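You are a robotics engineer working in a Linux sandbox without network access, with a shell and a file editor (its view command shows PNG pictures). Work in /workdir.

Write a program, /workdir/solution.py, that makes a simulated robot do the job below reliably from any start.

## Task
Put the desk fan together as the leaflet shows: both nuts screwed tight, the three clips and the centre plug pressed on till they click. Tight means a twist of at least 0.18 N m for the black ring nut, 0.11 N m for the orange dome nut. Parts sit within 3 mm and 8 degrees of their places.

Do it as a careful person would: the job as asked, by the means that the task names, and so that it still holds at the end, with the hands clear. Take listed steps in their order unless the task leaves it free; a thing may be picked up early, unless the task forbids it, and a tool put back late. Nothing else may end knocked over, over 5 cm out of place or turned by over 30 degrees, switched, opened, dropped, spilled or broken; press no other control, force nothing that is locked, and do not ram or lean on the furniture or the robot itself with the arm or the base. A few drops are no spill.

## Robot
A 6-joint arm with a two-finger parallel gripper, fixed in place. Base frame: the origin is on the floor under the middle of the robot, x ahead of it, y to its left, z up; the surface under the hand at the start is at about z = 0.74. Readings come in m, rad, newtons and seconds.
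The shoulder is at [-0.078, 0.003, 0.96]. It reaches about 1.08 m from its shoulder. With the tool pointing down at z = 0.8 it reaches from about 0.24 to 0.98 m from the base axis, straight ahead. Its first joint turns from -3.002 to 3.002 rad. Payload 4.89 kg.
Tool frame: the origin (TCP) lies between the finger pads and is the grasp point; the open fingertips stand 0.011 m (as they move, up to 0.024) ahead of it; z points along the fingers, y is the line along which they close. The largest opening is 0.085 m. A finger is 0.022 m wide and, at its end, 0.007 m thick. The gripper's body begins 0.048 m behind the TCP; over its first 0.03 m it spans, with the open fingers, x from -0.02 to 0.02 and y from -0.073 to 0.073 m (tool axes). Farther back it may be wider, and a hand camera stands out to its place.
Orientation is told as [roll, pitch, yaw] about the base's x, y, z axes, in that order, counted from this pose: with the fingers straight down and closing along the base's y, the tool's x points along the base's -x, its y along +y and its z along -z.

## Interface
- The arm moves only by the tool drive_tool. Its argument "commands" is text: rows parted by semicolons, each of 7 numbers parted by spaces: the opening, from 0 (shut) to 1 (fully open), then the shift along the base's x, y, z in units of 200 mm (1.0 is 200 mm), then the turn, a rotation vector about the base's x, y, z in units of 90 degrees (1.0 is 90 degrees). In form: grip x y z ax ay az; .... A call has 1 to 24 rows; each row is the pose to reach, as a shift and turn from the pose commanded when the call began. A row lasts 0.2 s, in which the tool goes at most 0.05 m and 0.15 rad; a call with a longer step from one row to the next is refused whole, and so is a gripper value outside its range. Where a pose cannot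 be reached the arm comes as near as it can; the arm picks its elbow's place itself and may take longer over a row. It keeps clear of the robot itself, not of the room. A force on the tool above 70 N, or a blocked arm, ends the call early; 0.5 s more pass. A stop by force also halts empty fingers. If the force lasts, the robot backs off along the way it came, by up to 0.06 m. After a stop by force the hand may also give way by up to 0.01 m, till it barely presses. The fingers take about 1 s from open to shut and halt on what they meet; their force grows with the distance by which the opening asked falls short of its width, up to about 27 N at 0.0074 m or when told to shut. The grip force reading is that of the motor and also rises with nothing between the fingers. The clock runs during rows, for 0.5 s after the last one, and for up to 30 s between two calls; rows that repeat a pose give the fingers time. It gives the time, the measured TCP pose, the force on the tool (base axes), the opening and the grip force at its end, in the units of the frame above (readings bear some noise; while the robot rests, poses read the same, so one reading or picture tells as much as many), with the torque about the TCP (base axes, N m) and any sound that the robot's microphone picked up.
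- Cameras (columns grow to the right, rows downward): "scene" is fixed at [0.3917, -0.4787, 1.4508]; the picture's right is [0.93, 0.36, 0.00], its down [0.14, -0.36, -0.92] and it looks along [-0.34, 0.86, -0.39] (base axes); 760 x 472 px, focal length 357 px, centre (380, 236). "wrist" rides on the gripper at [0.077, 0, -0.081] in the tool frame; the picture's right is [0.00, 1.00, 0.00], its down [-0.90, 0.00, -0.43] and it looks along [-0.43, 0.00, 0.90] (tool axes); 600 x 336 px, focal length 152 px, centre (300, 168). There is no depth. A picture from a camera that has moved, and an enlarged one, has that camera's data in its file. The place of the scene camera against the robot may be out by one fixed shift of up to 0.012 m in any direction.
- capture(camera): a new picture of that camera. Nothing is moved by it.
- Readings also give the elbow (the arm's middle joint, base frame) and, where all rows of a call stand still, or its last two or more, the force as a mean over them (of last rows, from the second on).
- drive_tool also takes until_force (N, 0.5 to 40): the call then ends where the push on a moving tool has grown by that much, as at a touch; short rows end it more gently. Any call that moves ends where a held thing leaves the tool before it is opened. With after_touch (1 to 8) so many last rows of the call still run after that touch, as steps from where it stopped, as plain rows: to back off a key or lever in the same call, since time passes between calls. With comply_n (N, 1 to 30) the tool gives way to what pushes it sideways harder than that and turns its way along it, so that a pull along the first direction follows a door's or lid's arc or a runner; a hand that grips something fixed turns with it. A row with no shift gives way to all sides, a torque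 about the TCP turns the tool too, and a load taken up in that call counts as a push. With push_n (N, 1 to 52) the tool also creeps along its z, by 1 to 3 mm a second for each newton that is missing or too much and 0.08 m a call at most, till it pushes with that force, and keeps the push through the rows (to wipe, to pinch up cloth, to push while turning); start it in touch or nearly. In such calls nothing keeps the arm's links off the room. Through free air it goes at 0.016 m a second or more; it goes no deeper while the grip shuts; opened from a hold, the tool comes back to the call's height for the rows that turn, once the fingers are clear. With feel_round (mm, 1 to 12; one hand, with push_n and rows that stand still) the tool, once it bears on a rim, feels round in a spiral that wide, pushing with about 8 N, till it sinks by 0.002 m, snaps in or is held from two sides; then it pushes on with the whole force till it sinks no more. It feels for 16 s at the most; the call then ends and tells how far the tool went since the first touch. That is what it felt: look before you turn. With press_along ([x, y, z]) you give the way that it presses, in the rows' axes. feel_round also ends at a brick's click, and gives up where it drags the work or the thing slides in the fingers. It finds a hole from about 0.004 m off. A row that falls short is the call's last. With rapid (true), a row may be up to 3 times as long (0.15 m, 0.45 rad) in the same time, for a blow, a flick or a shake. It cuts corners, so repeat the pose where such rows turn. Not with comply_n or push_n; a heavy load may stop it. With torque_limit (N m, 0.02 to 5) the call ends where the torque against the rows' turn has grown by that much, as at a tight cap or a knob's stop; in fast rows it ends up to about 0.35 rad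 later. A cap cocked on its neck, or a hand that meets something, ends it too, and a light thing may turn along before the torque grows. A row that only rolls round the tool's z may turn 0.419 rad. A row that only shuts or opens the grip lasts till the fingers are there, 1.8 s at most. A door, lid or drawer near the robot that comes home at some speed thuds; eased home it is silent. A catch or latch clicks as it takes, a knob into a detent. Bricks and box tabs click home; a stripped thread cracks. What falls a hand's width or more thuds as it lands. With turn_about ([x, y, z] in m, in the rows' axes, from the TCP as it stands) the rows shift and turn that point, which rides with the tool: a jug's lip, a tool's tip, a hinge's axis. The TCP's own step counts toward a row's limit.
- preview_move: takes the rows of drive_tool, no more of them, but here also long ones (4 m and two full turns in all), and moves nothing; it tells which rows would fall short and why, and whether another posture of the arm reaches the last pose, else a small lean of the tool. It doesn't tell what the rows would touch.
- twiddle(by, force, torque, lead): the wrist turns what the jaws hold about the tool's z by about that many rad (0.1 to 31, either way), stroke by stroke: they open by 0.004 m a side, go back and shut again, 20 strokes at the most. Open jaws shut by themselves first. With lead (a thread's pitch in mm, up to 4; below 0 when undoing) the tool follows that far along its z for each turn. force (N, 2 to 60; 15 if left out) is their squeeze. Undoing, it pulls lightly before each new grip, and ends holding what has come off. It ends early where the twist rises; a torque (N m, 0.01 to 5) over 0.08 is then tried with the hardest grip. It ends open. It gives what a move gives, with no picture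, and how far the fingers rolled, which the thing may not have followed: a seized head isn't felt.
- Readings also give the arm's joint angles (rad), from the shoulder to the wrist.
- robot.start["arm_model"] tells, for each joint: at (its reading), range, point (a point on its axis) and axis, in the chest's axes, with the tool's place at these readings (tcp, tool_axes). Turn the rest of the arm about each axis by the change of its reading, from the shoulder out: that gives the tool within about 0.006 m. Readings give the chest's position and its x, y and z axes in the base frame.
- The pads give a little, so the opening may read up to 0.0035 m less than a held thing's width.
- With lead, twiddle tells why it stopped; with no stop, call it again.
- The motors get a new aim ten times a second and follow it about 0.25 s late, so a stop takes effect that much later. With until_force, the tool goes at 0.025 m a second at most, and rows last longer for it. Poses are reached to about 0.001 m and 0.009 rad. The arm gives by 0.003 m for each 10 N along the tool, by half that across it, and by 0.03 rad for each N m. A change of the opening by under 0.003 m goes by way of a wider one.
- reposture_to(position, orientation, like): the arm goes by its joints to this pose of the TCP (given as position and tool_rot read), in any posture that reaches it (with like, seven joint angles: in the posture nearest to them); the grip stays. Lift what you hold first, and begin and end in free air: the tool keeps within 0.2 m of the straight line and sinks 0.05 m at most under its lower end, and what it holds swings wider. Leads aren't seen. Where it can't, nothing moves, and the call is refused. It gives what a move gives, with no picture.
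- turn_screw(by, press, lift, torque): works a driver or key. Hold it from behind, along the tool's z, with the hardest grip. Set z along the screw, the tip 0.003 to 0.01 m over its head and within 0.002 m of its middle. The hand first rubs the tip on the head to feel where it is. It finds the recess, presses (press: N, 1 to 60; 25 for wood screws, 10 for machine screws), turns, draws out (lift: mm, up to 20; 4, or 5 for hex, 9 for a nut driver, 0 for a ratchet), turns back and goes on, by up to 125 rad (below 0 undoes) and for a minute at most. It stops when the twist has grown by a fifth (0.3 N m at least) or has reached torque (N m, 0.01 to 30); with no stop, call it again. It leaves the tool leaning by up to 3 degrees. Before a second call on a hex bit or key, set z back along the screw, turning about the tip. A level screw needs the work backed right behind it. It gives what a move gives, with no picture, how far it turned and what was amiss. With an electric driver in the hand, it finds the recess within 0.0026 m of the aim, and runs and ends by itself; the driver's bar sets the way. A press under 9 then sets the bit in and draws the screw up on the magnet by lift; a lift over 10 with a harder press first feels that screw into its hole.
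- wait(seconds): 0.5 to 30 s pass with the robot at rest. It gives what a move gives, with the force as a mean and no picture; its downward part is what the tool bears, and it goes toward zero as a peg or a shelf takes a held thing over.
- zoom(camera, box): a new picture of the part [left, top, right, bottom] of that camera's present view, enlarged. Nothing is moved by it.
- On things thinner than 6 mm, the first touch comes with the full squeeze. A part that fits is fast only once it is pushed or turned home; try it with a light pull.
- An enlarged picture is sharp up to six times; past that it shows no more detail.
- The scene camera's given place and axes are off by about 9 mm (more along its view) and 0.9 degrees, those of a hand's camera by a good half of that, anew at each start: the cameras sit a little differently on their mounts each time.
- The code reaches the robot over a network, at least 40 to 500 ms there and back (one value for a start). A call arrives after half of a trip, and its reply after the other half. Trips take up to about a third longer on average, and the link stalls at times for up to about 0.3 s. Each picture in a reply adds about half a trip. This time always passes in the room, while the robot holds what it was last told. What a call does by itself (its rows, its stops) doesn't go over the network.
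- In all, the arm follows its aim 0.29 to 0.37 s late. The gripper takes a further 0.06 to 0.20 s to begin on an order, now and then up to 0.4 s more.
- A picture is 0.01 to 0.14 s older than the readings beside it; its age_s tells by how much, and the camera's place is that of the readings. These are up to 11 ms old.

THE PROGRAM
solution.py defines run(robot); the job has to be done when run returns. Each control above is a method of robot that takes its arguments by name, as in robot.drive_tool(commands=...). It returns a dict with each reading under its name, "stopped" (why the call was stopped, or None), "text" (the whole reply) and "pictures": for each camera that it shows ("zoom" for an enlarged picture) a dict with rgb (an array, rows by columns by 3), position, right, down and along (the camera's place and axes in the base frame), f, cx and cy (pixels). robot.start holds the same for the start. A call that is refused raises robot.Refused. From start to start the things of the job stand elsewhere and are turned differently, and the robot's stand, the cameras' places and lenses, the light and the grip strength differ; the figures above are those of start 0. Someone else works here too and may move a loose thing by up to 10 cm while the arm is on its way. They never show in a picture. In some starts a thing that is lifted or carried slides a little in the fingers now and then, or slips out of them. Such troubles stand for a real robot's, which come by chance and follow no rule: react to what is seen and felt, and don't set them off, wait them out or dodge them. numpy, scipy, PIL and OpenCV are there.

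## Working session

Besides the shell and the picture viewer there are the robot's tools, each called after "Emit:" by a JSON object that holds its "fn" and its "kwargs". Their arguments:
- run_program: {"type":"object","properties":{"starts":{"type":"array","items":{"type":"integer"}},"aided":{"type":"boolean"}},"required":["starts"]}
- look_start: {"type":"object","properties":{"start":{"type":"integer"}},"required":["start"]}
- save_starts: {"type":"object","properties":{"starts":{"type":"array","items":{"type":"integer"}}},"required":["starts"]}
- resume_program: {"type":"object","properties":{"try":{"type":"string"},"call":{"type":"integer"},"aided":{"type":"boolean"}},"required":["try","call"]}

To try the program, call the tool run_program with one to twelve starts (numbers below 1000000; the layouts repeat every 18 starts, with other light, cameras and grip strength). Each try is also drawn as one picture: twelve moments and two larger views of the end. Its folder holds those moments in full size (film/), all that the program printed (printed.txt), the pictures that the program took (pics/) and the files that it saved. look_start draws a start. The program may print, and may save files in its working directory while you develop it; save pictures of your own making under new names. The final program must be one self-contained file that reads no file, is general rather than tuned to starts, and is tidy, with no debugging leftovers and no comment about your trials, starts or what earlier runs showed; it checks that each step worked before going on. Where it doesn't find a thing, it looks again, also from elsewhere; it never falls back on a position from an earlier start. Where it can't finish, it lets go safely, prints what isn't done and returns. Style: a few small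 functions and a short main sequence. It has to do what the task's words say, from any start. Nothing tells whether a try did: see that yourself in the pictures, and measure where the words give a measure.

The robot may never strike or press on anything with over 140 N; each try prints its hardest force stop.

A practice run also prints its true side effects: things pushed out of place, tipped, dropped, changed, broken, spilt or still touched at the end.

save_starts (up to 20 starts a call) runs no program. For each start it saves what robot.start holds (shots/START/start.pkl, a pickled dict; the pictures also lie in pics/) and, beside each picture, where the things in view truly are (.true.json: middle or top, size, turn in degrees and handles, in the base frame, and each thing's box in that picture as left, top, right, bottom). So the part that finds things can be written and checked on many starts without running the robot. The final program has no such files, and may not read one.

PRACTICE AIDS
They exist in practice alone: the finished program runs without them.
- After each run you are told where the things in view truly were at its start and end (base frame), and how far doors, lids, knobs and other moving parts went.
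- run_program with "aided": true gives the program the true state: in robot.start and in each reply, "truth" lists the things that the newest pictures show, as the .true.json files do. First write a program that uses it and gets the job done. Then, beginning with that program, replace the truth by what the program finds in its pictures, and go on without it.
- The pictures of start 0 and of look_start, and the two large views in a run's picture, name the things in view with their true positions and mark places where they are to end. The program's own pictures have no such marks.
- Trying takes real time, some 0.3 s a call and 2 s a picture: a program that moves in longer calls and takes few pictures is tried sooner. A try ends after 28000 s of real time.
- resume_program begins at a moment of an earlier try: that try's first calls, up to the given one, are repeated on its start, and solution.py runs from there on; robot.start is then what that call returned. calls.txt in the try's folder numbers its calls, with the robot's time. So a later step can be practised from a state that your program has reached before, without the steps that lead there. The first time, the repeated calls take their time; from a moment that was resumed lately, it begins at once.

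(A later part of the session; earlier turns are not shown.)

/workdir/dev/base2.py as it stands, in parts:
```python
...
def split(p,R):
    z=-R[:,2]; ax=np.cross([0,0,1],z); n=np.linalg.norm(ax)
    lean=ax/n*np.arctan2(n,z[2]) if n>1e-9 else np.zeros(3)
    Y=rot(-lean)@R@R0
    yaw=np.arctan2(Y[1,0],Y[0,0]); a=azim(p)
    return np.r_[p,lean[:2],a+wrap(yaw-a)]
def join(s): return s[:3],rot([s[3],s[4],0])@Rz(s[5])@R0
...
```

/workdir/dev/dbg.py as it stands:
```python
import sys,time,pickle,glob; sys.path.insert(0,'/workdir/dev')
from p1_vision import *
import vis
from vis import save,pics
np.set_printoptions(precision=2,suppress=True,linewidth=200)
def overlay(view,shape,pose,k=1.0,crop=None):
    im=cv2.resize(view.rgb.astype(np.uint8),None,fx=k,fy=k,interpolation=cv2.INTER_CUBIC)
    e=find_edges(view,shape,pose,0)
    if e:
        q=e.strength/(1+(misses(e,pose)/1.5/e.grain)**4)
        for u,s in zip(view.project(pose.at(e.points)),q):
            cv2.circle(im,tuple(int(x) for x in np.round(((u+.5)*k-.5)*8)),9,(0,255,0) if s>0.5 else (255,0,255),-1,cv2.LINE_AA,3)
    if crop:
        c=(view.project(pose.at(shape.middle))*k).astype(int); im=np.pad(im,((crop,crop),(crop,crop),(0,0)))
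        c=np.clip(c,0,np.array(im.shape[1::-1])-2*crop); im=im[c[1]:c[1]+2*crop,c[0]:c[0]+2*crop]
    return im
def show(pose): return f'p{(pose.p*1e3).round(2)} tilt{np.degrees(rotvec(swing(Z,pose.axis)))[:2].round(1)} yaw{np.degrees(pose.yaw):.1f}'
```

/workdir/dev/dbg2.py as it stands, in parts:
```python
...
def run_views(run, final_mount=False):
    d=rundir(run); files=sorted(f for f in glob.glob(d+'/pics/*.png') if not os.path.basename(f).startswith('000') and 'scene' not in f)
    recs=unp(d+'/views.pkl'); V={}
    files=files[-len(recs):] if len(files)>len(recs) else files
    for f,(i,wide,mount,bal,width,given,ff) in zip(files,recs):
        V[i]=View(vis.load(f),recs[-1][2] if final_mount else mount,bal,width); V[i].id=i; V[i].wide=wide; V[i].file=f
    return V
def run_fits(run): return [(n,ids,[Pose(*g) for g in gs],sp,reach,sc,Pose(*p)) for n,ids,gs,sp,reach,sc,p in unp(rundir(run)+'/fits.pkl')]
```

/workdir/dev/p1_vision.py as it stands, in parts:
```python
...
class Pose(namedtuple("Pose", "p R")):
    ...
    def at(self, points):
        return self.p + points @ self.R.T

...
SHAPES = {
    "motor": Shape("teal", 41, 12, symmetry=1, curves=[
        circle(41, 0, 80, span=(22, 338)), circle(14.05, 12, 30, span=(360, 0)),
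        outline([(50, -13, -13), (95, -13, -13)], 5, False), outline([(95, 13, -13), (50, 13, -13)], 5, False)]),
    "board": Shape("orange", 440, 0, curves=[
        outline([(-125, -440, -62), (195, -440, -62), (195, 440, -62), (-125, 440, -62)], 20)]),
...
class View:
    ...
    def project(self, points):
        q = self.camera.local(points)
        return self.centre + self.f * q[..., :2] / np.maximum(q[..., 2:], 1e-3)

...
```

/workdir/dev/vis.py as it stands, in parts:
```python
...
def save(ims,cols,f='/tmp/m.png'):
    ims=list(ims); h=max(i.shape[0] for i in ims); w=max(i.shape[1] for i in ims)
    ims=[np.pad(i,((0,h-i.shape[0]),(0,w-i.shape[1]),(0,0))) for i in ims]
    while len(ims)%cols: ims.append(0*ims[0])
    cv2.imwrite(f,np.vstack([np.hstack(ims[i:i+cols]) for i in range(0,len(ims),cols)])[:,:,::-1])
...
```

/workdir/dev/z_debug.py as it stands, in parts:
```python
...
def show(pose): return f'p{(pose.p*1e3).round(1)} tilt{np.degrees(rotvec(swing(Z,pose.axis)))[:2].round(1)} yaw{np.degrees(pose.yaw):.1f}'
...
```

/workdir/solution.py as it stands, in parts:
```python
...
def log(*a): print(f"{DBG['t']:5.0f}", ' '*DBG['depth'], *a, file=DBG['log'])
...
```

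```bash
cd /workdir; cp solution.py dev/sol_017.py
cat > dev/lg.sh <<'EOF'
#!/bin/bash
# lg.sh RUN FROM TO  -> condensed log
awk -v a=${2:-0} -v b=${3:-99999} '$1>=a && $1<=b' /workdir/runs/$1*/log.txt | grep -v "spots\|> examine\|< examine\|> check_grip\|> plan_grasp\|> let_go\|> locate\|< locate\|> survey\|< survey" | sed -e 's/  */ /g' -e 's/ [0-9.]*s$//' -e 's/stopped: FORCE.*/FORCE/' -e 's/\[ /[/g' -e 's/\. /,/g' -e 's/stopped: the torque grew.*/TORQUE/' | cut -c1-${4:-150} | awk '{k=$2 $3 $4 $5 $6; if ($2=="fit" && k==p) {l=$0} else {if (l) print l; l=$0}; p=k} END {print l}'
EOF
chmod +x dev/lg.sh; dev/lg.sh 017_start36 40
```

```text
 43 fit ring nut [16, 17] 0.66 p[167,482.6 750.6] tilt[0.5 -0.7] yaw-7.2 [65.7 72,]
 43 < plan_grasp p[166.9 482.5 777.6] lean[0,0.] yaw63 0.05550000000000001 skew 0
 49 fit ring nut [16, 17, 18] 0.64 p[167.1 482.6 750.5] tilt[0.7 -0.7] yaw-4.9 [64.5 69,68.8]
 55 fit ring nut [19] 0.65 p[166.5 482.2 750.8] tilt[1.5 -1,] yaw-5.0
 55 fit ring nut [19] 0.60 p[166.7 482.6 750.4] tilt[0.8 -0.4] yaw-5.0
 55 < check_grip True w 0.0434 [-0.5 -0.3 27.4] skew 0.9
 56 < pick True
 56 > set_down
 59 fit ring nut [20] 0.68 p[56.9 513.9 765.3] tilt[-0.2 0.3] yaw7.7
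 59 fit ring nut [20] 0.67 p[57,513.9 765.2] tilt[-0.3 0.1] yaw7.7
 59 < check_grip True w 0.0434 [-0.4 -0.3 27.4] skew 0.7
 62 ! p[58.4 516.6 777.5] lean[-1,0.] yaw75 w 0.043 stopped in row 11: the force on the tool changed by as much as was asked; the commanded pose now l
 65 > pick clip
 72 fit clip [22, 23] 0.72 p[355.2 643.3 750.8] tilt[-1.3 -0.6] yaw1.6 [80.5 71.8]
 72 fit clip [22, 23] 0.71 p[355.2 643.3 750.8] tilt[-1.2 -0.6] yaw8.0 [80.8 71.1]
 72 fit clip [22, 23] 0.69 p[355.2 643.3 750.8] tilt[-1.2 -0.6] yaw-1.7 [77.9 69,]
 72 < plan_grasp p[354.9 643.5 779.3] lean[0,8.] yaw-2 0.0263 skew 8
 80 fit clip [22, 23, 24] 0.46 p[355.1 643.4 750.6] tilt[-0.6 -0.7] yaw-3.6 [68.5 66.9 46.2]
 85 fit clip [25] 0.53 p[361.4 641.6 741.8] tilt[-1.8 -5.8] yaw-3.7
 85 < check_grip True w 0.0142 [-11.5 -0.5 35.2] skew 13.8
 86 < pick True
 86 > set_down
 92 ! p[-95.6 666.5 922.1] lean[-0,13.] yaw4 w 0.0 heard: thud / stopped in row 22: the held thing left the tool; the commanded pose is now the measur
 92 < check_grip False w 0.0 [-11.5 -0.5 35.2] skew 13.8
 95 > mount back guard
 95 > pick back guard
 103 fit back guard [27, 28] 0.88 p[35,669.5 750.4] tilt[0.2 -0.1] yaw50.0 [90,88.1]
 103 < plan_grasp p[110.9 633.9 801.3] lean[0,-0.] yaw65 0.015 skew 0
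 110 fit back guard [27, 28, 29] 0.86 p[35,669.5 750.4] tilt[0.4 -0.1] yaw50.1 [88,86.4 86.7]
 115 fit back guard [30] 0.86 p[37.6 668.3 750.4] tilt[0.4 -0.1] yaw49.9
 115 < check_grip True w 0.0028 [0.5 82.2 50.6] skew 0.2
 117 < pick True
 117 > insert
 121 fit back guard [31] 0.82 p[249.2 583.4 880.5] tilt[-0.6 -0.6] yaw29.4
 121 < check_grip True w 0.0028 [0.5 81.7 51.7] skew 0.2
 128 fit back guard [32] 0.78 p[249.8 584.4 813.3] tilt[0.6 0.6] yaw29.4
 128 < check_grip True w 0.0028 [0.5 82.2 50.3] skew 0.2
 128 < insert True
 131 > confirm back guard
 134 fit back guard [33] 0.77 p[250.2 584.4 812.1] tilt[0.4 -0.3] yaw149.2
 134 < confirm True
 134 > mount ring nut
 134 > line_up ring nut
 136 fit back guard [34] 0.80 p[250.2 584.5 812.6] tilt[0.1 -0.1] yaw149.1
 136 > pick ring nut
 143 fit ring nut [36, 37] 0.56 p[58.8 516.8 749.6] tilt[1.4 0.1] yaw4.1 [62.1 56.2]
 143 < plan_grasp p[58.8 516.6 776.6] lean[0,0.] yaw74 0.05550000000000001 skew 0
 148 fit ring nut [36, 37, 38] 0.62 p[58.9 516.7 749.9] tilt[1.6 0,] yaw10.7 [62.6 61.8 69.5]
 153 fit ring nut [39] 0.66 p[59,516.2 750.5] tilt[1.3 -0.9] yaw10.6
 153 fit ring nut [39] 0.65 p[59.2 516.6 749.9] tilt[1.6 -0.8] yaw10.6
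 153 < check_grip True w 0.0423 [-0.2 -0.4 26.9] skew 1.7
 155 < pick True
 155 > insert
 158 fit ring nut [40] 0.70 p[249.3 584.3 882,] tilt[-1.1 0.8] yaw-1.0
 158 fit ring nut [40] 0.66 p[249.8 585,881,] tilt[-0.1 -0.1] yaw-1.0
 158 < check_grip True w 0.0423 [-0.2 -0.4 26.9] skew 1.7
 165 ! p[249.7 585,849.4] lean[-1,1.] yaw63 w 0.0423 stopped in row 13: the force on the tool changed by as much as was asked; the commanded pose now 
 165 fit ring nut [41] 0.48 p[249.4 583.5 823.7] tilt[0,0.] yaw-0.9
 165 fit ring nut [41] 0.50 p[249.9 584.1 822.7] tilt[0.6 -0.4] yaw-0.9
 165 < check_grip True w 0.0423 [-0.3 -0.4 26.8] skew 2.7
 165 < insert True
 168 > screw ring nut
 169 fit ring nut [42] 0.55 p[249.2 584.1 823,] tilt[0.4 -0,] yaw0.0
 180 fit ring nut [43] 0.56 p[249,583.3 821.2] tilt[-1.2 0.3] yaw0.0
 190 fit ring nut [44] 0.52 p[249,583.2 820,] tilt[-1,0.1] yaw-0.0
 202 fit ring nut [45] 0.58 p[248.9 582.8 819.4] tilt[-1.1 0.3] yaw0.0
 212 fit ring nut [46] 0.55 p[249,583.8 819.1] tilt[-0.1 -0,] yaw0.0
 224 fit ring nut [47] 0.60 p[248.6 583.9 818.1] tilt[0.1 -0,] yaw0.0
 234 fit ring nut [48] 0.58 p[248.5 583.9 817,] tilt[0.1 0.2] yaw-0.0
 244 ! p[249.1 583.7 842.4] lean[-0,-0.] yaw-86 w 0.0452 stopped in row 14: the torque grew by the amount asked; the commanded pose is now the measure
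 245 fit ring nut [49] 0.60 p[248.6 584.7 815.9] tilt[0,0.4] yaw-0.0
 261 ! p[248.9 584.1 843,] lean[-0,0.] yaw12 w 0.0682 fingers rolled: 0.279 / strokes: 2 / stopped: the twist at the wrist rose to the torque asked fo
 261 < screw True
 261 > confirm ring nut
 264 fit ring nut [50] 0.59 p[248.9 583.2 816,] tilt[-0.7 2,] yaw89.2
 264 < confirm True
 264 > mount rotor
 264 > line_up rotor
 266 fit ring nut [51] 0.65 p[249.6 583.6 816.1] tilt[0,0.] yaw89.1
 266 > pick rotor
 274 fit rotor [53, 54] 0.78 p[-176.1 545.4 750.9] tilt[0.2 0.3] yaw58.0 [77.9 79.2]
 274 fit rotor [53, 54] 0.79 p[-176.1 545.4 750.9] tilt[0.2 0.3] yaw58.0 [78.8 80.4]
 274 fit rotor [53, 54] 0.77 p[-176.1 545.4 750.8] tilt[0.2 0.3] yaw58.0 [76.9 78.2]
 274 < plan_grasp p[-175.9 545.3 792.9] lean[0,0.] yaw98 0.049 skew -0
 280 fit rotor [53, 54, 55] 0.73 p[-175.9 545.4 750.7] tilt[0.3 0.1] yaw58.0 [77.2 78.1 73.3]
 284 fit rotor [56] 0.74 p[-175.4 545.1 750.4] tilt[-0.4 0.7] yaw57.6
 284 < check_grip True w 0.0364 [0.3 -0.2 42.2] skew -0.7
 286 < pick True
 286 > insert
 291 fit rotor [57] 0.71 p[248.4 581.6 883.9] tilt[-1,0.4] yaw19.0
 291 < check_grip True w 0.0364 [0.5 -0.2 42.2] skew -1.5
 296 ! p[248.7 583.7 911,] lean[1,-1.] yaw60 w 0.0364 stopped in row 5: the force on the tool changed by as much as was asked; the commanded pose now 
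 296 fit rotor [58] 0.71 p[249.4 583.5 869,] tilt[0.9 0.3] yaw19.0
 296 < check_grip True w 0.0364 [0.5 -0,42.1] skew -1.0
 297 fit rotor [59] 0.71 p[250.5 583.7 881.1] tilt[0,0.] yaw18.8
 297 < check_grip True w 0.0364 [0.4 -0.2 42.2] skew -1.0
 306 fit rotor [60] 0.70 p[249.5 583,836.8] tilt[0,0.] yaw19.0
 306 < check_grip True w 0.0364 [0.5 -0.1 41.9] skew -1.1
 306 < insert True
 309 > confirm rotor
 311 fit rotor [61] 0.71 p[249.1 583.3 836.8] tilt[0.8 -0.1] yaw90.5
 311 < confirm True
 311 > mount dome nut
 311 > line_up dome nut
 313 fit rotor [62] 0.72 p[249.2 583.3 837.3] tilt[0.1 -0,] yaw90.5
 313 > pick dome nut
 320 fit dome nut [64, 65] 0.69 p[497,416.6 737.5] tilt[-0.5 1.1] yaw5.0 [74.3 68.5]
 320 < plan_grasp p[497.2 416.7 764.2] lean[0,0.] yaw35 0.04 skew 0
 328 fit dome nut [64, 65, 66] 0.66 p[497,416.5 737.3] tilt[0.7 -0.1] yaw5.1 [69,68.5 66.4]
 333 fit dome nut [67] 0.71 p[497.8 415.7 736.9] tilt[1.4 -1.3] yaw5.0
 333 fit dome nut [67] 0.64 p[497.6 415.5 737.1] tilt[0.1 -0.3] yaw5.0
 333 < check_grip True w 0.0277 [0,-0.3 26.6] skew 0.2
 334 < pick True
 334 > insert
 338 fit dome nut [68] 0.73 p[249.5 583.2 884.2] tilt[0,0.] yaw29.1
 338 fit dome nut [68] 0.75 p[249.4 583.2 884.2] tilt[0,0.] yaw29.1
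 338 < check_grip True w 0.0277 [0.1 -0.3 26.6] skew 0.2
 342 ! p[249.4 583.8 895.7] lean[0,-0.] yaw59 w 0.0277 stopped in row 7: the force on the tool changed by as much as was asked; the commanded pose now
 342 fit dome nut [69] 0.80 p[249.9 583.5 869,] tilt[0,0.] yaw29.1
 342 fit dome nut [69] 0.77 p[249.9 583.5 869,] tilt[0,0.] yaw29.1
 342 < check_grip True w 0.0277 [0.1 -0.3 26.6] skew 0.4
 342 < insert True
 345 > screw dome nut
 346 fit dome nut [70] 0.81 p[249.3 582.9 870.1] tilt[0.2 0.9] yaw0.0
 357 fit dome nut [71] 0.82 p[249.7 583.4 869,] tilt[-0.4 -1.4] yaw-0.0
 368 fit dome nut [72] 0.84 p[249.4 583.7 868,] tilt[0,0.1] yaw0.0
 380 fit dome nut [73] 0.79 p[248.8 584.1 866.9] tilt[-0.1 0.4] yaw-0.0
 390 fit dome nut [74] 0.83 p[249.2 584.2 865.6] tilt[-0.5 -0.7] yaw-0.0
 400 fit dome nut [75] 0.80 p[248.8 584,864.5] tilt[-0.7 0.6] yaw0.0
 411 fit dome nut [76] 0.83 p[248.7 584.4 863.7] tilt[-0.2 -1.6] yaw-0.0
 419 ! p[248.9 584.2 888.5] lean[-0,-0.] yaw-92 w 0.0259 stopped in row 14: the torque grew by the amount asked; the commanded pose is now the measure
 420 fit dome nut [77] 0.72 p[248.7 584.6 862.8] tilt[0.4 0.3] yaw-0.0
 435 ! p[248.6 583.8 889.3] lean[-0,-0.] yaw21 w 0.0412 fingers rolled: 0.14 / strokes: 2 / stopped: the twist at the wrist rose to the torque asked f
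 435 < screw True
 435 > confirm dome nut
 437 fit dome nut [78] 0.74 p[248,583,862.5] tilt[-0.6 1.7] yaw89.2
 437 < confirm True
 437 > mount front guard
 437 > line_up front guard
 439 fit back guard [79] 0.58 p[248.6 583.1 812.7] tilt[0.1 -0.1] yaw147.3
 439 > pick front guard
 446 fit front guard [81, 82] 0.75 p[465.8 645.4 750.9] tilt[-0,-0.2] yaw0.6 [74.8 78,]
 446 < plan_grasp p[465.6 645.5 808.5] lean[-0,-0.] yaw51 0.05500000000000001 skew 0
 456 fit front guard [81, 82, 83] 0.75 p[465.9 645.4 750.6] tilt[0.1 -0.1] yaw0.5 [74.9 76.2 74.8]
 461 fit front guard [84] 0.69 p[466.7 644.9 750.5] tilt[0,0.] yaw0.6
 461 < check_grip True w 0.0408 [-0.1 -0.2 56.9] skew 0.1
 463 < pick True
 463 > insert
 466 fit front guard [85] 0.65 p[248.1 582.2 891.4] tilt[-0.5 0.5] yaw32.1
 466 < check_grip True w 0.0394 [-0.1 -0.1 57.6] skew -0.4
 475 ! p[248.3 583.3 909.8] lean[0,-0.] yaw72 w 0.0394 stopped in row 11: the force on the tool changed by as much as was asked; the commanded pose no
 475 fit front guard [86] 0.59 p[248.8 583.7 852.4] tilt[0,0.] yaw27.2
 475 < check_grip True w 0.0394 [-0.1 -0.1 57.3] skew -0.0
 475 < insert True
 478 > confirm front guard
 481 fit front guard [87] 0.67 p[248.9 583.7 852.2] tilt[0.2 -0,] yaw147.1
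 481 < confirm True
 481 > mount clip
 481 > line_up clip
 483 fit front guard [88] 0.66 p[248.5 583.6 852.9] tilt[0,-0.1] yaw147.0
 483 > pick clip
 496 fit clip [91, 92] 0.57 p[631.9 491.4 750.5] tilt[0,0.5] yaw0.8 [56.6 69.1]
 496 fit clip [91, 92] 0.56 p[632,491.4 750.5] tilt[-0.5 0.6] yaw-0.4 [55.9 69.9]
 496 fit clip [91, 92] 0.54 p[631.9 491.4 750.6] tilt[-0.1 0.4] yaw3.4 [54.5 75.6]
 496 < plan_grasp p[629.5 489.8 778.9] lean[0,0.] yaw33 0.0263 skew 0
 502 fit clip [91, 92, 93] 0.64 p[632,491.3 750.4] tilt[-1.1 1,] yaw3.5 [63.7 64.5 81.4]
 507 fit clip [94] 0.55 p[634.8 492.5 743.7] tilt[-6.3 5.4] yaw3.7
 507 < check_grip True w 0.0141 [-6.2 -0.4 35.5] skew -8.0
 509 < pick True
 509 > insert
 514 fit clip [95] 0.67 p[242.6 482.5 914.6] tilt[-6.9 1.1] yaw57.1
 514 < check_grip True w 0.0141 [-3.1 -0.6 31.5] skew -14.8
 523 ! p[243.9 477.8 887.5] lean[15,1.] yaw87 w 0.0141 stopped in row 16: the force on the tool changed by as much as was asked; the commanded pose no
 523 fit clip [96] 0.62 p[244,489.3 857.8] tilt[0.2 0.7] yaw57.2
 523 fit clip [96] 0.63 p[244,489,858.] tilt[0,0.] yaw57.0
 523 < check_grip True w 0.0141 [-3.2 -0.5 31.4] skew -14.7
 526 < insert True
 530 > press clip
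 538 ! p[244.2 484,897.4] lean[0,0.] yaw87 w 0.0001 heard: snap
 540 > confirm clip
 542 fit clip [97] 0.74 p[244.6 486.7 856.4] tilt[-1.9 -0.3] yaw87.0
 542 < confirm True
 542 > mount clip
 542 > line_up clip
 545 fit front guard [98] 0.66 p[248.5 583.8 852.9] tilt[0.1 -0,] yaw147.5
 545 > pick clip
 554 fit clip [100, 101] 0.59 p[636.9 653.2 751.2] tilt[-0.2 0.6] yaw7.4 [59.4 67.5]
 554 fit clip [100, 101] 0.62 p[636.9 653.3 751.2] tilt[-0.1 0.8] yaw5.4 [61.7 66.7]
 554 < plan_grasp p[634.6 651.5 779.5] lean[0,0.] yaw35 0.0263 skew -0
 559 fit clip [100, 101, 102] 0.55 p[636.9 653.2 751,] tilt[-0.3 0.5] yaw5.2 [55.5 62.3 78.2]
 564 fit clip [103] 0.68 p[637.4 652.3 750.1] tilt[-2.1 3.4] yaw5.2
 564 fit clip [103] 0.65 p[637.5 652.2 750.7] tilt[0.1 0.5] yaw5.2
 564 < check_grip True w 0.0145 [-2.8 -0.4 28,] skew -0.1
 565 < pick True
 565 > insert
 572 fit clip [104] 0.69 p[335.3 629.2 910.6] tilt[-0.4 -0.5] yaw177.3
 572 fit clip [104] 0.72 p[334.4 629,909.6] tilt[0,0.] yaw177.2
 572 < check_grip True w 0.0145 [-2.8 -0.3 28,] skew -0.3
 580 ! p[337.2 629.8 884.4] lean[0,0.] yaw208 w 0.0145 heard: snap
 580 fit clip [105] 0.75 p[333.5 627.9 854.9] tilt[0,0.] yaw177.2
 580 < check_grip True w 0.0145 [-4,-0.3 30,] skew -1.0
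 582 < insert True
 585 > confirm clip
 588 fit clip [106] 0.76 p[335.4 628.5 857.5] tilt[1.6 -4.1] yaw87.5
 588 < confirm False
 588 > pick clip
 612 fit clip [112, 113] 0.04 p[245.1 501.6 756,] tilt[-33.2 -5.4] yaw1.2 [4,5.1]
 612 fit clip [112, 113] 0.05 p[244.5 505.9 755.6] tilt[-33.6 -7.3] yaw1.8 [5.3 11.7]
 612 fit clip [112, 113] 0.08 p[243.9 506,754.6] tilt[-35,-2.4] yaw0.6 [8.1 17.1]
 626 ! p[25.7 385.2 1015.9] lean[0,0.] yaw90 w 0.0852 out of reach, approached as far as the arm can: row 13 (row 13: the arm would meet the robot's b
 667 fit clip [127, 128] 0.01 p[242.4 507.4 752.1] tilt[-24.6 3.1] yaw-0.7 [19.8 1.3]
 681 ! p[13.5 386.8 1014.3] lean[-0,-0.] yaw90 w 0.0852 out of reach, approached as far as the arm can: row 13 (row 13: the arm would meet the robot's
 701 mount [1.4 1.9 -1.2 -11.6 8.3 1.1]
```

```bash
cd /workdir; cat > dev/lg.py <<'EOF'
#!/usr/bin/env python3
# lg.py RUN [FROM TO] [f]  -> condensed log (f: with fits)
import sys,re,glob
a=sys.argv[1:]; F='f' in a; a=[x for x in a if x!='f']
lo,hi=(int(a[1]),int(a[2])) if len(a)>2 else (0,1e9)
out=[]
for l in open(sorted(glob.glob(f'/workdir/runs/{a[0]}*'))[0]+'/log.txt'):
    w=l.split()
    if not w or not w[0].isdigit(): out.append(('x',l.rstrip()[:150])); continue
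    t=int(w[0]); l=' '.join(w[1:])
    if not lo<=t<=hi or re.match(r'spots|[<>] (examine|survey|let_go|locate)|> (check_grip|plan_grasp|insert|confirm|line_up|pick)|< (pick|screw|confirm|insert) True',l): continue
    l=re.sub(r'stopped in row \d+: the force on the tool changed.*','FORCE',l); l=re.sub(r'stopped in row \d+: the torque grew.*','TORQUE',l); l=re.sub(r'stopped in row \d+: the held thing left.*','LEFT',l)
    l=re.sub(r'fingers rolled: ([-\d.]+).*rose to.*',r'TIGHT \1',l)
    l=re.sub(r' [\d.]+s$','',l).replace('[ ','[').replace('. ',' ').replace('.]',']').replace('check_grip ','grip ').replace('plan_grasp ','plan ').replace('0000000000001','').replace('True','T')
    if l.startswith('fit'):
        if not F: continue
        l=re.sub(r' \[[\d. ]+\]$','',l); key=re.match(r'fit[^\]]*\]',l).group(0)
        if out and out[-1][0]==key: out.pop()
        out.append((key,f'{t} {l[4:]}'))
    else:
        if not F: l=re.sub(r'p\[(\S+) (\S+) (\S+)\] lean\[.*?\] yaw\S+( w \S+)?',lambda m:'z'+m.group(3) if l[0]=='!' else m.group(0),l)
        out.append(('',f'{t} {l[:120]}'))
print(('\n' if F else '; ').join(l for _,l in out).replace('; ','\n',0))
EOF
chmod +x dev/lg.py; grep -h "< calibrate" runs/017*/log.txt | cut -c1-70; dev/lg.py 017_start44 300 900; echo; dev/lg.py 017_start50 540 1000
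```

```text
   19  < calibrate p[249.8 584.1 813.2] tilt[0. 0.] yaw89.4
   22  < calibrate p[399.7 585.3 814.9] tilt[-0.  0.] yaw90.2
   21  < calibrate p[300.  584.9 813.2] tilt[0. 0.] yaw89.5
   22  < calibrate p[299.8 534.4 814.5] tilt[-0.  0.] yaw90.5
   21  < calibrate p[ 584.8 -199.3  814.4] tilt[0. 0.] yaw0.2
   28  < calibrate p[350.1 584.9 814.2] tilt[0. 0.] yaw90.1
303 < grip T w 0.028 [-0.4 -0.2 27.4] skew -1.1; 308 < grip T w 0.028 [-0.3 -0.2 27.5] skew -1.7; 318 < grip T w 0.0273 [-3.4 -0 14.3] skew -0.5; 319 < grip T w 0.0266 [-3.8 -0.1 11.3] skew 0.8; 325 ! z887.9 FORCE; 325 < grip T w 0.0266 [-3.8 -0.1 11.3] skew 0.7; 326 < grip T w 0.0266 [-3.8 -0.1 11.3] skew 0.8; 334 ! z887.9 FORCE; 334 < grip T w 0.0266 [-3.8 -0.2 11.3] skew 0.8; 335 < insert False; 335 < grip T w 0.0266 [-3.8 -0.2 11.3] skew 0.7; 335 > set_down; 340 < grip T w 0.0266 [-3.8 -0.2 11.3] skew 0.8; 342 ! p[108.1 571.8 776 ] lean[-1 1] yaw57 w 0.0266 FORCE; 356 < plan p[110.7 572.3 784.2] lean[4 5] yaw73 0.04 skew 0; 368 < grip T w 0.0286 [0.1 -0.7 26.6] skew -2.8; 373 < grip T w 0.0286 [0.2 -0.7 26.7] skew -3.2; 380 ! z903.6 FORCE; 380 < grip T w 0.0278 [-0.2 -0.9 26.5] skew -2.0; 381 < grip T w 0.0278 [-0.4 -0.6 26.4] skew -1.2; 388 ! z903.4 FORCE; 388 < grip T w 0.0278 [-0.5 -0.4 26.4] skew -1.0; 390 < grip T w 0.0278 [-0.5 -0.5 26.4] skew -1.0; 398 ! z902.9 FORCE; 398 < grip T w 0.0278 [-0.7 -0.4 26.3] skew -0.4; 399 < insert False; 399 < grip T w 0.0278 [-0.7 -0.5 26.3] skew -0.6; 399 > set_down; 404 < grip T w 0.0278 [-0.7 -0.3 26.3] skew -0.8; 407 ! z782.2 FORCE; 420 < plan p[109.9 574.2 783.9] lean[-0 0] yaw76 0.04 skew -0; 430 < grip T w 0.0268 [-1.6 -0.2 28.3] skew -1.7; 436 < grip T w 0.0268 [-1.6 -0.3 28.4] skew -1.9; 440 ! z904.7 FORCE; 440 < grip T w 0.0268 [-1.6 -0.3 28.4]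 skew -2.0; 441 < grip T w 0.0268 [-1.6 -0.3 28.4] skew -2.1; 445 ! z904.7 FORCE; 445 < grip T w 0.0268 [-1.6 -0.3 28.4] skew -2.1; 446 < grip T w 0.0268 [-1.6 -0.3 28.4] skew -2.1; 450 ! z904.4 FORCE; 450 < grip T w 0.0268 [-1.6 -0.3 28.4] skew -2.2; 452 < insert False; 452 < grip T w 0.0268 [-1.5 -0.3 28.4] skew -2.3; 452 > set_down; 456 < grip T w 0.0268 [-1.6 -0.3 28.4] skew -2.1; 459 ! z783.8 FORCE; 473 < plan p[109.6 574.2 783.7] lean[0 0] yaw72 0.04 skew 0; 485 < grip T w 0.0272 [0.5 -0.2 26.1] skew -1.0; 490 < grip T w 0.0272 [0.7 -0.3 26.2] skew -1.6; 497 ! z900.7 FORCE; 497 < grip T w 0.0267 [-0.8 -0.2 21.9] skew -1.8; 499 < grip T w 0.0267 [-0.8 -0.2 21.9] skew -1.8; 503 ! z898.4 FORCE; 503 < grip T w 0.0267 [-0.8 -0.2 21.9] skew -1.7; 505 < grip T w 0.0267 [-0.9 -0.2 21.9] skew -1.7; 509 ! z897.5 FORCE; 509 < grip T w 0.0259 [-5.9 -0.3 26.3] skew -18.7; 511 < insert False; 511 < grip T w 0.0259 [-6 -0.3 26.3] skew -18.5; 511 > set_down; 517 < grip T w 0.0259 [-5.9 -0.4 26.3] skew -18.7; 520 ! z778.1 FORCE; 533 < plan p[103.6 577.4 784.1] lean[-0 0] yaw73 0.04 skew -0; 544 < grip T w 0.026 [-1.1 -0.3 29.5] skew -1.1; 550 < grip T w 0.026 [-1.1 -0.1 29.5] skew -1.2; 556 ! z905.9 FORCE; 556 < grip T w 0.026 [-1.1 -0.2 29.5] skew -1.3; 557 < grip T w 0.026 [-1.1 -0.2 29.5] skew -1.4; 562 ! z905.9 FORCE; 562 < grip T w 0.026 [-1 -0.2 29.5] skew -1.5; 564 < grip T w 0.026 [-1 -0.2 29.5] skew -1.5; 568 ! z905.9 FORCE; 568 < grip T w 0.026 [-1 -0.2 29.5] skew -1.6; 570 < insert False; 570 < grip T w 0.026 [-1 -0.3 29.4] skew -1.6; 570 > set_down; 574 < grip T w 0.026 [-1.1 -0.4 29.4] skew -1.4; 577 ! z785.1 FORCE; 591 < plan p[109.5 603.7 783.9] lean[0 0] yaw77 0.04 skew 0; 602 < grip T w 0.028 [0.2 -0.3 26.4] skew -0.9; 607 < grip T w 0.0262 [0.2 0.2 26.4] skew -0.7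; 614 ! p[299.7 586.2 904 ] lean[1 1] yaw59 w 0.0262 FORCE; 614 < grip T w 0.0262 [0.1 0.1 26.4] skew -0.6; 615 < grip T w 0.0262 [0.1 0 26.4] skew -0.6; 622 ! z903.7 FORCE; 622 < grip T w 0.0262 [-0.1 0.1 26.3] skew -0.2; 624 < grip T w 0.0262 [-0.1 0.1 26.3] skew -0.3; 632 ! z903.4 FORCE; 632 < grip T w 0.0262 [-0.2 0 26.2] skew 0.0; 633 < insert False; 633 < grip T w 0.0262 [-0.3 0 26.2] skew -0.1; 633 > set_down; 638 < grip T w 0.0262 [-1.7 -0.3 27.6] skew -0.2; 641 ! z782.4 FORCE; 655 < plan p[110.3 604.2 783.9] lean[0 0] yaw73 0.04 skew -0; 666 < grip T w 0.0277 [0.1 -0.2 26.3] skew -0.9; 672 < grip T w 0.0277 [0.3 -0.2 26.4] skew -1.5; 679 ! z903.4 FORCE; 679 < grip T w 0.0277 [-0 -0.2 26.3] skew -0.6; 680 < grip T w 0.0277 [-0.1 -0.2 26.2] skew -0.6; 688 ! z903.1 FORCE; 688 < grip T w 0.0277 [-0.2 -0.3 26.2] skew -0.5; 689 < grip T w 0.0277 [-0.2 -0.2 26.2] skew -0.7; 697 ! z902.8 FORCE; 697 < grip T w 0.0277 [-0.4 -0.3 26.1] skew -0.2; 698 < insert False; 698 < grip T w 0.0277 [-0.4 -0.3 26.1] skew -0.4; 698 > set_down; 703 ! z825.5 heard: thud / LEFT; 703 < grip False w 0.0001 [-0.4 -0.3 26.1] skew -0.4; 716 < plan p[122.4 603.5 784.3] lean[0 0] yaw75 0.04 skew -0; 727 < grip T w 0.027 [-2.3 -0.3 30 ] skew 0.6; 732 < grip T w 0.027 [-2.3 -0.3 30 ] skew 0.3; 735 ! p[298.4 583.7 906 ] lean[0 0] yaw59 w 0.027 FORCE; 735 < grip T w 0.027 [-2.3 -0.4 30 ] skew 0.2; 737 < grip T w 0.027 [-2.3 -0.4 30 ] skew 0.1; 742 ! p[298.8 583.6 906 ] lean[1 1] yaw59 w 0.027 FORCE; 742 < grip T w 0.027 [-2.3 -0.3 30 ] skew -0.0; 744 < grip T w 0.027 [-2.3 -0.3 30 ] skew -0.1; 748 ! z905.8 FORCE; 748 < grip T w 0.027 [-2.2 -0.4 30.1] skew -0.4; 750 < insert False; 750 < grip T w 0.027 [-2.1 -0.4 30.1] skew -0.4; 750 > set_down; 755 < grip T w 0.027 [-2.2 -0.4 30.1] skew -0.1; 758 !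 z784.7 FORCE; 771 < plan p[109.1 574.6 784.2] lean[0 0] yaw70 0.04 skew 0; 781 < grip T w 0.0276 [-0.3 -0.3 28.1] skew -1.1; 786 < grip T w 0.0276 [-0.1 -0.2 28.1] skew -1.6; 793 ! z905.6 FORCE; 793 < grip T w 0.0276 [-0.2 -0.2 28.1] skew -1.6; 795 < grip T w 0.0276 [-0.2 -0.2 28.1] skew -1.7; 802 ! z901.3 FORCE; 802 < grip T w 0.0263 [0.5 0.2 22.6] skew -5.8; 804 < grip T w 0.0263 [0.6 0.1 22.6] skew -5.8; 812 ! z900.4 FORCE; 812 < grip T w 0.0261 [0.3 0.2 22.5] skew -4.9; 814 < insert False; 814 < grip T w 0.0261 [0.1 0.1 22.5] skew -4.3; 814 > set_down; 819 < grip T w 0.0261 [-0 -0.1 22.4] skew -4.1; 822 ! z779.1 FORCE; 829 mount [1.6 5.3 4.2 18.4 -0.5 3.8]

546 < grip T w 0.0424 [0.3 -0.3 57.8] skew -0.3; 552 > mount clip; 564 < plan p[672.1 -603.6 780.6] lean[0 0] yaw-49 0.0263 skew -0; 577 < grip T w 0.0143 [-2 -0.8 28.4] skew -0.3; 584 < grip T w 0.0143 [-3.1 -1 30.9] skew -4.9; 595 < grip T w 0.0143 [-3 -1 30.9] skew -5.2; 598 ! p[483.7 -194.6 886 ] lean[0 -5] yaw-2 w 0.0143 heard: snap; 600 ! z886.9 heard: pop; 605 > mount clip; 616 < plan p[543.7 -612 780.5] lean[0 0] yaw-13 0.0263 skew -0; 629 < grip T w 0.0141 [-10.8 -0.8 41.4] skew -10.1; 637 < grip T w 0.0141 [-9.7 -1.1 36.9] skew -12.9; 643 < grip T w 0.0141 [-9.8 -1 36.9] skew -12.6; 648 ! z884.9 heard: thud; 649 > press clip; 663 < confirm False; 672 < plan p[618 -664.2 768.3] lean[0 0] yaw-62 0.0263 skew 0; 686 < grip T w 0.014 [-2.8 -0.6 28.9] skew -1.4; 695 < grip T w 0.014 [-1.5 -0.5 26.9] skew 0.2; 704 ! z886.6 heard: snap / FORCE; 704 < grip T w 0.014 [-1.5 -0.7 27 ] skew 0.4; 714 > mount clip; 754 < plan p[659.2 -356.6 779 ] lean[3 2] yaw119 0.0263 skew 90; 766 < grip T w 0.014 [-24.9 -0.6 32 ] skew 98.9; 768 > set_down; 773 < grip T w 0.014 [-22 -0.6 29.2] skew 97.3; 780 ! z841.4 the wrist leant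 on something, up to 4 N; 784 ! z837.6 the wrist leant on something, up to 5 N; 788 < plan p[642.6 -447.2 780.6] lean[-0 0] yaw-45 0.0263 skew -0; 800 < grip T w 0.0142 [-2.9 -1 30.1] skew -4.9; 807 < grip False w 0.0058 [-2.9 -1 30.1] skew -4.9; 807 < insert False; 807 < grip False w 0.0058 [-2.9 -1 30.1] skew -4.9; 809 ! z938.9 heard: thud; 811 < confirm False; 819 < plan p[673.3 15.2 778.2] lean[23 18] yaw-186 0.0213 skew 70; 832 ! z782.2 FORCE; 835 < pick False; 843 < plan p[673.2 15.5 778.7] lean[22 17] yaw-187 0.0213 skew 70; 855 ! z782.3 FORCE; 858 < pick False; 866 < plan p[673.4 15.6 778.3] lean[23 17] yaw-187 0.0213 skew 70; 877 ! z782.2 FORCE; 880 < pick False; 889 < plan p[673.3 15.7 778.5] lean[22 17] yaw-186 0.0213 skew 70; 900 ! z782.3 FORCE; 903 < pick False; 912 < plan p[673.3 15.4 778.1] lean[23 17] yaw-187 0.0213 skew 70; 923 ! z782.3 FORCE; 926 < pick False; 934 < plan p[673.3 15.5 778.5] lean[23 17] yaw-187 0.0213 skew 70; 946 ! z782.1 FORCE; 949 < pick False; 957 < plan p[673.5 15.5 777.8] lean[22 18] yaw-186 0.0213 skew 70; 968 ! z782.3 FORCE; 971 < pick False; 973 mount [0.2 -4.8 2.6 -3 17.5 -10.7]
```

```bash
cd /workdir; cat > dev/ov.py <<'EOF'
#!/usr/bin/env python3
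# ov.py RUN ids... [raw] -> overlays of the last fit in those views
exec(open('/workdir/dev/dbg2.py').read())
ims=[]; raw='raw' in sys.argv
for a in [x for x in sys.argv[1:] if x!='raw']:
    if not a.isdigit(): V=run_views(a); F=run_fits(a); continue
    i=int(a); f=[f for f in F if i in f[1]]; v=V[i]
    if f and not v.wide:
        f=f[-1]; sh=SHAPES[f[0]]; im=overlay(v,sh,f[6],1.0,168); print(i,f[0],round(f[5],2),show(f[6]))
        if raw:
            c=v.project(f[6].at(sh.middle)).astype(int); r=np.pad(v.rgb.astype(np.uint8),((168,168),(168,168),(0,0))); c=np.clip(c,0,np.array(r.shape[1::-1])-336); im=r[c[1]:c[1]+336,c[0]:c[0]+336].copy()
    else: im=v.rgb.astype(np.uint8).copy()
    im=np.ascontiguousarray(im); cv2.putText(im,a,(4,18),0,.6,(255,255,0),2); ims.append(im)
save(ims,min(len(ims),max(1,1800//max(i.shape[1] for i in ims))))
EOF
chmod +x dev/ov.py; dev/lg.py 017_start50 570 700 f | grep -v "^... [<>] [pm]" | cut -c1-110 | grep "clip \[[0-9]*\] \|!"; dev/lg.py 017_start44 280 372 f | grep "^... dome"
```

```text
577 clip [99] 0.52 p[672.8 -606.2 752.6] tilt[0.2 0.2] yaw1.2
584 clip [100] 0.66 p[488.8 -194.6 907.4] tilt[-0.7 5.1] yaw48.3
595 clip [101] 0.70 p[490.2 -195 857.3] tilt[0 0] yaw48.5
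598 ! p[483.7 -194.6 886 ] lean[0 -5] yaw-2 w 0.0143 heard: snap
600 ! p[484.5 -194.6 886.9] lean[0 -5] yaw-2 w 0.0264 heard: pop
605 clip [102] 0.74 p[488.7 -195.1 857.7] tilt[-1 2.4] yaw-1.5
629 clip [108] 0.46 p[553.8 -615.9 739 ] tilt[1.2 9.7] yaw-1.9
637 clip [109] 0.58 p[632.4 -285.2 914.8] tilt[-2.9 -1 ] yaw128.7
643 clip [110] 0.55 p[631.6 -283.4 857.3] tilt[0 0] yaw128.1
648 ! p[638 -298 884.9] lean[11 6] yaw117 w 0.0269 heard: thud
663 clip [111] 0.29 p[632.1 -283 867 ] tilt[-2.4 -3.2] yaw-1.6
686 clip [116] 0.48 p[619.1 -666.7 740.1] tilt[0.1 -0.1] yaw7.8
695 clip [117] 0.71 p[630.7 -283.8 913.3] tilt[1 0.8] yaw-171.2
290 dome nut [56, 57] 0.73 p[335.9 424.9 745.3] tilt[0.1 3.4] yaw-3.9
298 dome nut [56, 57, 58] 0.67 p[336.2 425 745.2] tilt[0.6 0 ] yaw-3.9
303 dome nut [59] 0.70 p[336.4 424.7 745.2] tilt[-1.1 0.3] yaw-3.8
308 dome nut [60] 0.76 p[299.9 585.7 884.6] tilt[-0.3 0.2] yaw-10.5
318 dome nut [61] 0.67 p[302.3 589.1 875.1] tilt[0 -0] yaw-10.6
319 dome nut [62] 0.61 p[299.3 586.3 876.3] tilt[0 0] yaw-10.6
325 dome nut [63] 0.65 p[299.4 585.9 876.5] tilt[0 0] yaw-10.5
326 dome nut [64] 0.65 p[299.6 585.7 879.6] tilt[0 -0.2] yaw-10.5
334 dome nut [65] 0.61 p[301 585.8 876.5] tilt[0 0] yaw-10.6
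335 dome nut [66] 0.66 p[299.2 585.6 879.8] tilt[0 0] yaw-10.2
340 dome nut [67] 0.70 p[110.4 575.1 766.9] tilt[0 0] yaw-13.6
356 dome nut [70, 71] 0.70 p[108.5 573.9 757.6] tilt[3.5 4.7] yaw1.2
363 dome nut [70, 71, 72] 0.67 p[108.9 573.6 757.1] tilt[0.6 2.5] yaw1.2
368 dome nut [73] 0.73 p[109 573.3 757.1] tilt[-0.6 0.3] yaw1.1
```

```bash
cd /workdir; dev/ov.py 017_start44 56 57 58 59 70 017_start50 99 100 108 109 110 017_start36 25 94 95 103 106
```

```text
56 dome nut 0.67 p[336.24 425.   745.2 ] tilt[0.6 0. ] yaw-3.9
57 dome nut 0.67 p[336.24 425.   745.2 ] tilt[0.6 0. ] yaw-3.9
58 dome nut 0.67 p[336.24 425.   745.2 ] tilt[0.6 0. ] yaw-3.9
59 dome nut 0.7 p[336.44 424.75 745.2 ] tilt[-1.1  0.3] yaw-3.8
70 dome nut 0.67 p[108.9  573.58 757.12] tilt[0.6 2.5] yaw1.2
99 clip 0.52 p[ 672.83 -606.15  752.62] tilt[0.2 0.2] yaw1.2
100 clip 0.66 p[ 488.82 -194.63  907.41] tilt[-0.7  5.1] yaw48.3
108 clip 0.46 p[ 553.82 -615.95  738.97] tilt[1.2 9.7] yaw-1.9
109 clip 0.58 p[ 632.35 -285.2   914.79] tilt[-2.9 -1. ] yaw128.7
110 clip 0.55 p[ 631.63 -283.43  857.33] tilt[0. 0.] yaw128.1
25 clip 0.53 p[361.44 641.57 741.79] tilt[-1.8 -5.8] yaw-3.7
94 clip 0.55 p[634.83 492.5  743.7 ] tilt[-6.3  5.4] yaw3.7
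95 clip 0.67 p[242.63 482.47 914.64] tilt[-6.9  1.1] yaw57.1
103 clip 0.65 p[637.45 652.25 750.65] tilt[0.1 0.5] yaw5.2
106 clip 0.76 p[335.45 628.46 857.49] tilt[ 1.6 -4.1] yaw87.5
```

View /tmp/m.png

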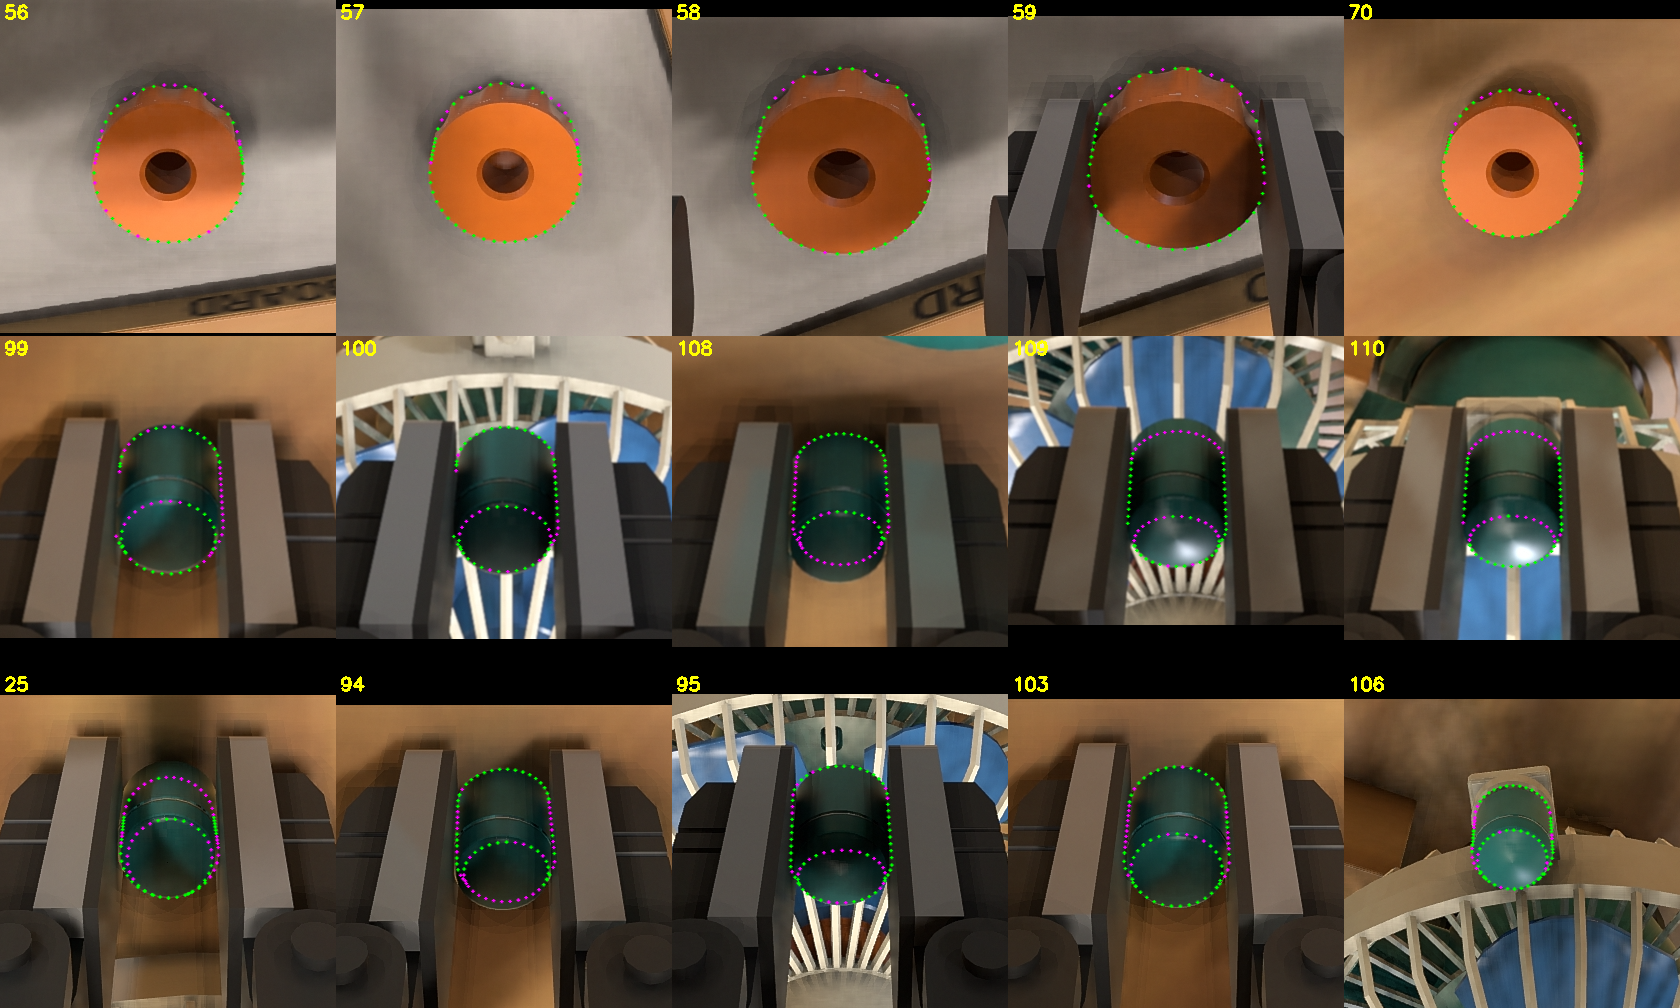

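```bash
cd /workdir; dev/lg.py 017_start50 714 840 f | cut -c1-120 | grep -v "grip\|^... [<>] \(mount\|set_down\|confirm\)"; sed -n '/819/,/835/p' runs/017_start50/calls.txt | head -0; grep -n "" runs/017_start50/calls.txt | sed -n '425,432p' | cut -c1-260
```

```text
714 clip [119] 0.73 p[632 -282.7 858.5] tilt[-2.7 -0.4] yaw-1.5
716 front guard [120] 0.52 p[585 -197.7 854.2] tilt[-0.1 0.2] yaw59.0
742 clip [126, 127] 0.08 p[504.8 -190.7 757.3] tilt[-7.7 30.5] yaw-1.8
754 clip [130, 131] 0.52 p[653.1 -345.5 759.9] tilt[81.7 45 ] yaw-18.4
754 < plan p[659.2 -356.6 779 ] lean[3 2] yaw119 0.0263 skew 90
760 clip [130, 131, 132] 0.53 p[653.3 -345.4 759.6] tilt[80.8 44 ] yaw-19.0
766 clip [133] 0.59 p[646.8 -333.1 748.2] tilt[89.5 49.2] yaw-19.0
773 clip [134] 0.64 p[641 -454.4 775.6] tilt[23.7 -26 ] yaw-96.6
780 ! p[716.4 -384 841.4] lean[-41 46] yaw41 w 0.0268 the wrist leant on something, up to 4 N
784 ! p[634.5 -455.7 837.6] lean[0 0] yaw40 w 0.0851 the wrist leant on something, up to 5 N
788 clip [136, 137] 0.54 p[644.7 -449.4 752.3] tilt[-0 0.1] yaw4.9
788 < plan p[642.6 -447.2 780.6] lean[-0 0] yaw-45 0.0263 skew -0
794 clip [136, 137, 138] 0.51 p[644.6 -449.4 752.3] tilt[0.2 0.3] yaw5.6
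800 clip [139] 0.64 p[644.3 -450 750.6] tilt[3.4 3.5] yaw5.6
807 < insert False
809 ! p[637.8 -109.3 938.9] lean[-4 2] yaw-122 w 0.0847 heard: thud
811 clip [141] 0.27 p[635.3 -114.2 859 ] tilt[2 -1.2] yaw-1.1
819 clip [143, 144] 0.42 p[655.2 25.2 760 ] tilt[15.4 90.3] yaw-8.9
819 < plan p[673.3 15.2 778.2] lean[23 18] yaw-186 0.0213 skew 70
828 clip [143, 144, 145] 0.38 p[655.5 25.5 759.4] tilt[14.4 89.8] yaw-8.9
832 ! p[674.5 13.8 782.2] lean[23 19] yaw-187 w 0.0215 FORCE
835 < pick False
425:425 814.4 s drive_tool
426:426 814.6 s capture
427:427 815.0 s zoom
428:428 818.9 s drive_tool
429:429 819.1 s zoom
430:430 827.6 s drive_tool
431:431 827.8 s zoom
432:432 832.1 s drive_tool
```

```bash
cd /workdir; dev/ov.py 017_start50 130 132 133 134 139 143 144 145 ; cp /tmp/m.png /tmp/m1.png; dev/ov.py 017_start50 raw 130 132 133 134 139 143 144 145 >/dev/null; python3 -c "
import cv2,numpy as np
a=cv2.imread('/tmp/m1.png');b=cv2.imread('/tmp/m.png');cv2.imwrite('/tmp/m.png',np.vstack([a,b]))"
```

```text
130 clip 0.53 p[ 653.26 -345.4   759.56] tilt[80.8 44. ] yaw-19.0
132 clip 0.53 p[ 653.26 -345.4   759.56] tilt[80.8 44. ] yaw-19.0
133 clip 0.59 p[ 646.77 -333.08  748.21] tilt[89.5 49.2] yaw-19.0
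134 clip 0.64 p[ 641.05 -454.39  775.59] tilt[ 23.7 -26. ] yaw-96.6
139 clip 0.64 p[ 644.3  -449.95  750.59] tilt[3.4 3.5] yaw5.6
143 clip 0.38 p[655.46  25.49 759.36] tilt[14.4 89.8] yaw-8.9
144 clip 0.38 p[655.46  25.49 759.36] tilt[14.4 89.8] yaw-8.9
145 clip 0.38 p[655.46  25.49 759.36] tilt[14.4 89.8] yaw-8.9
```

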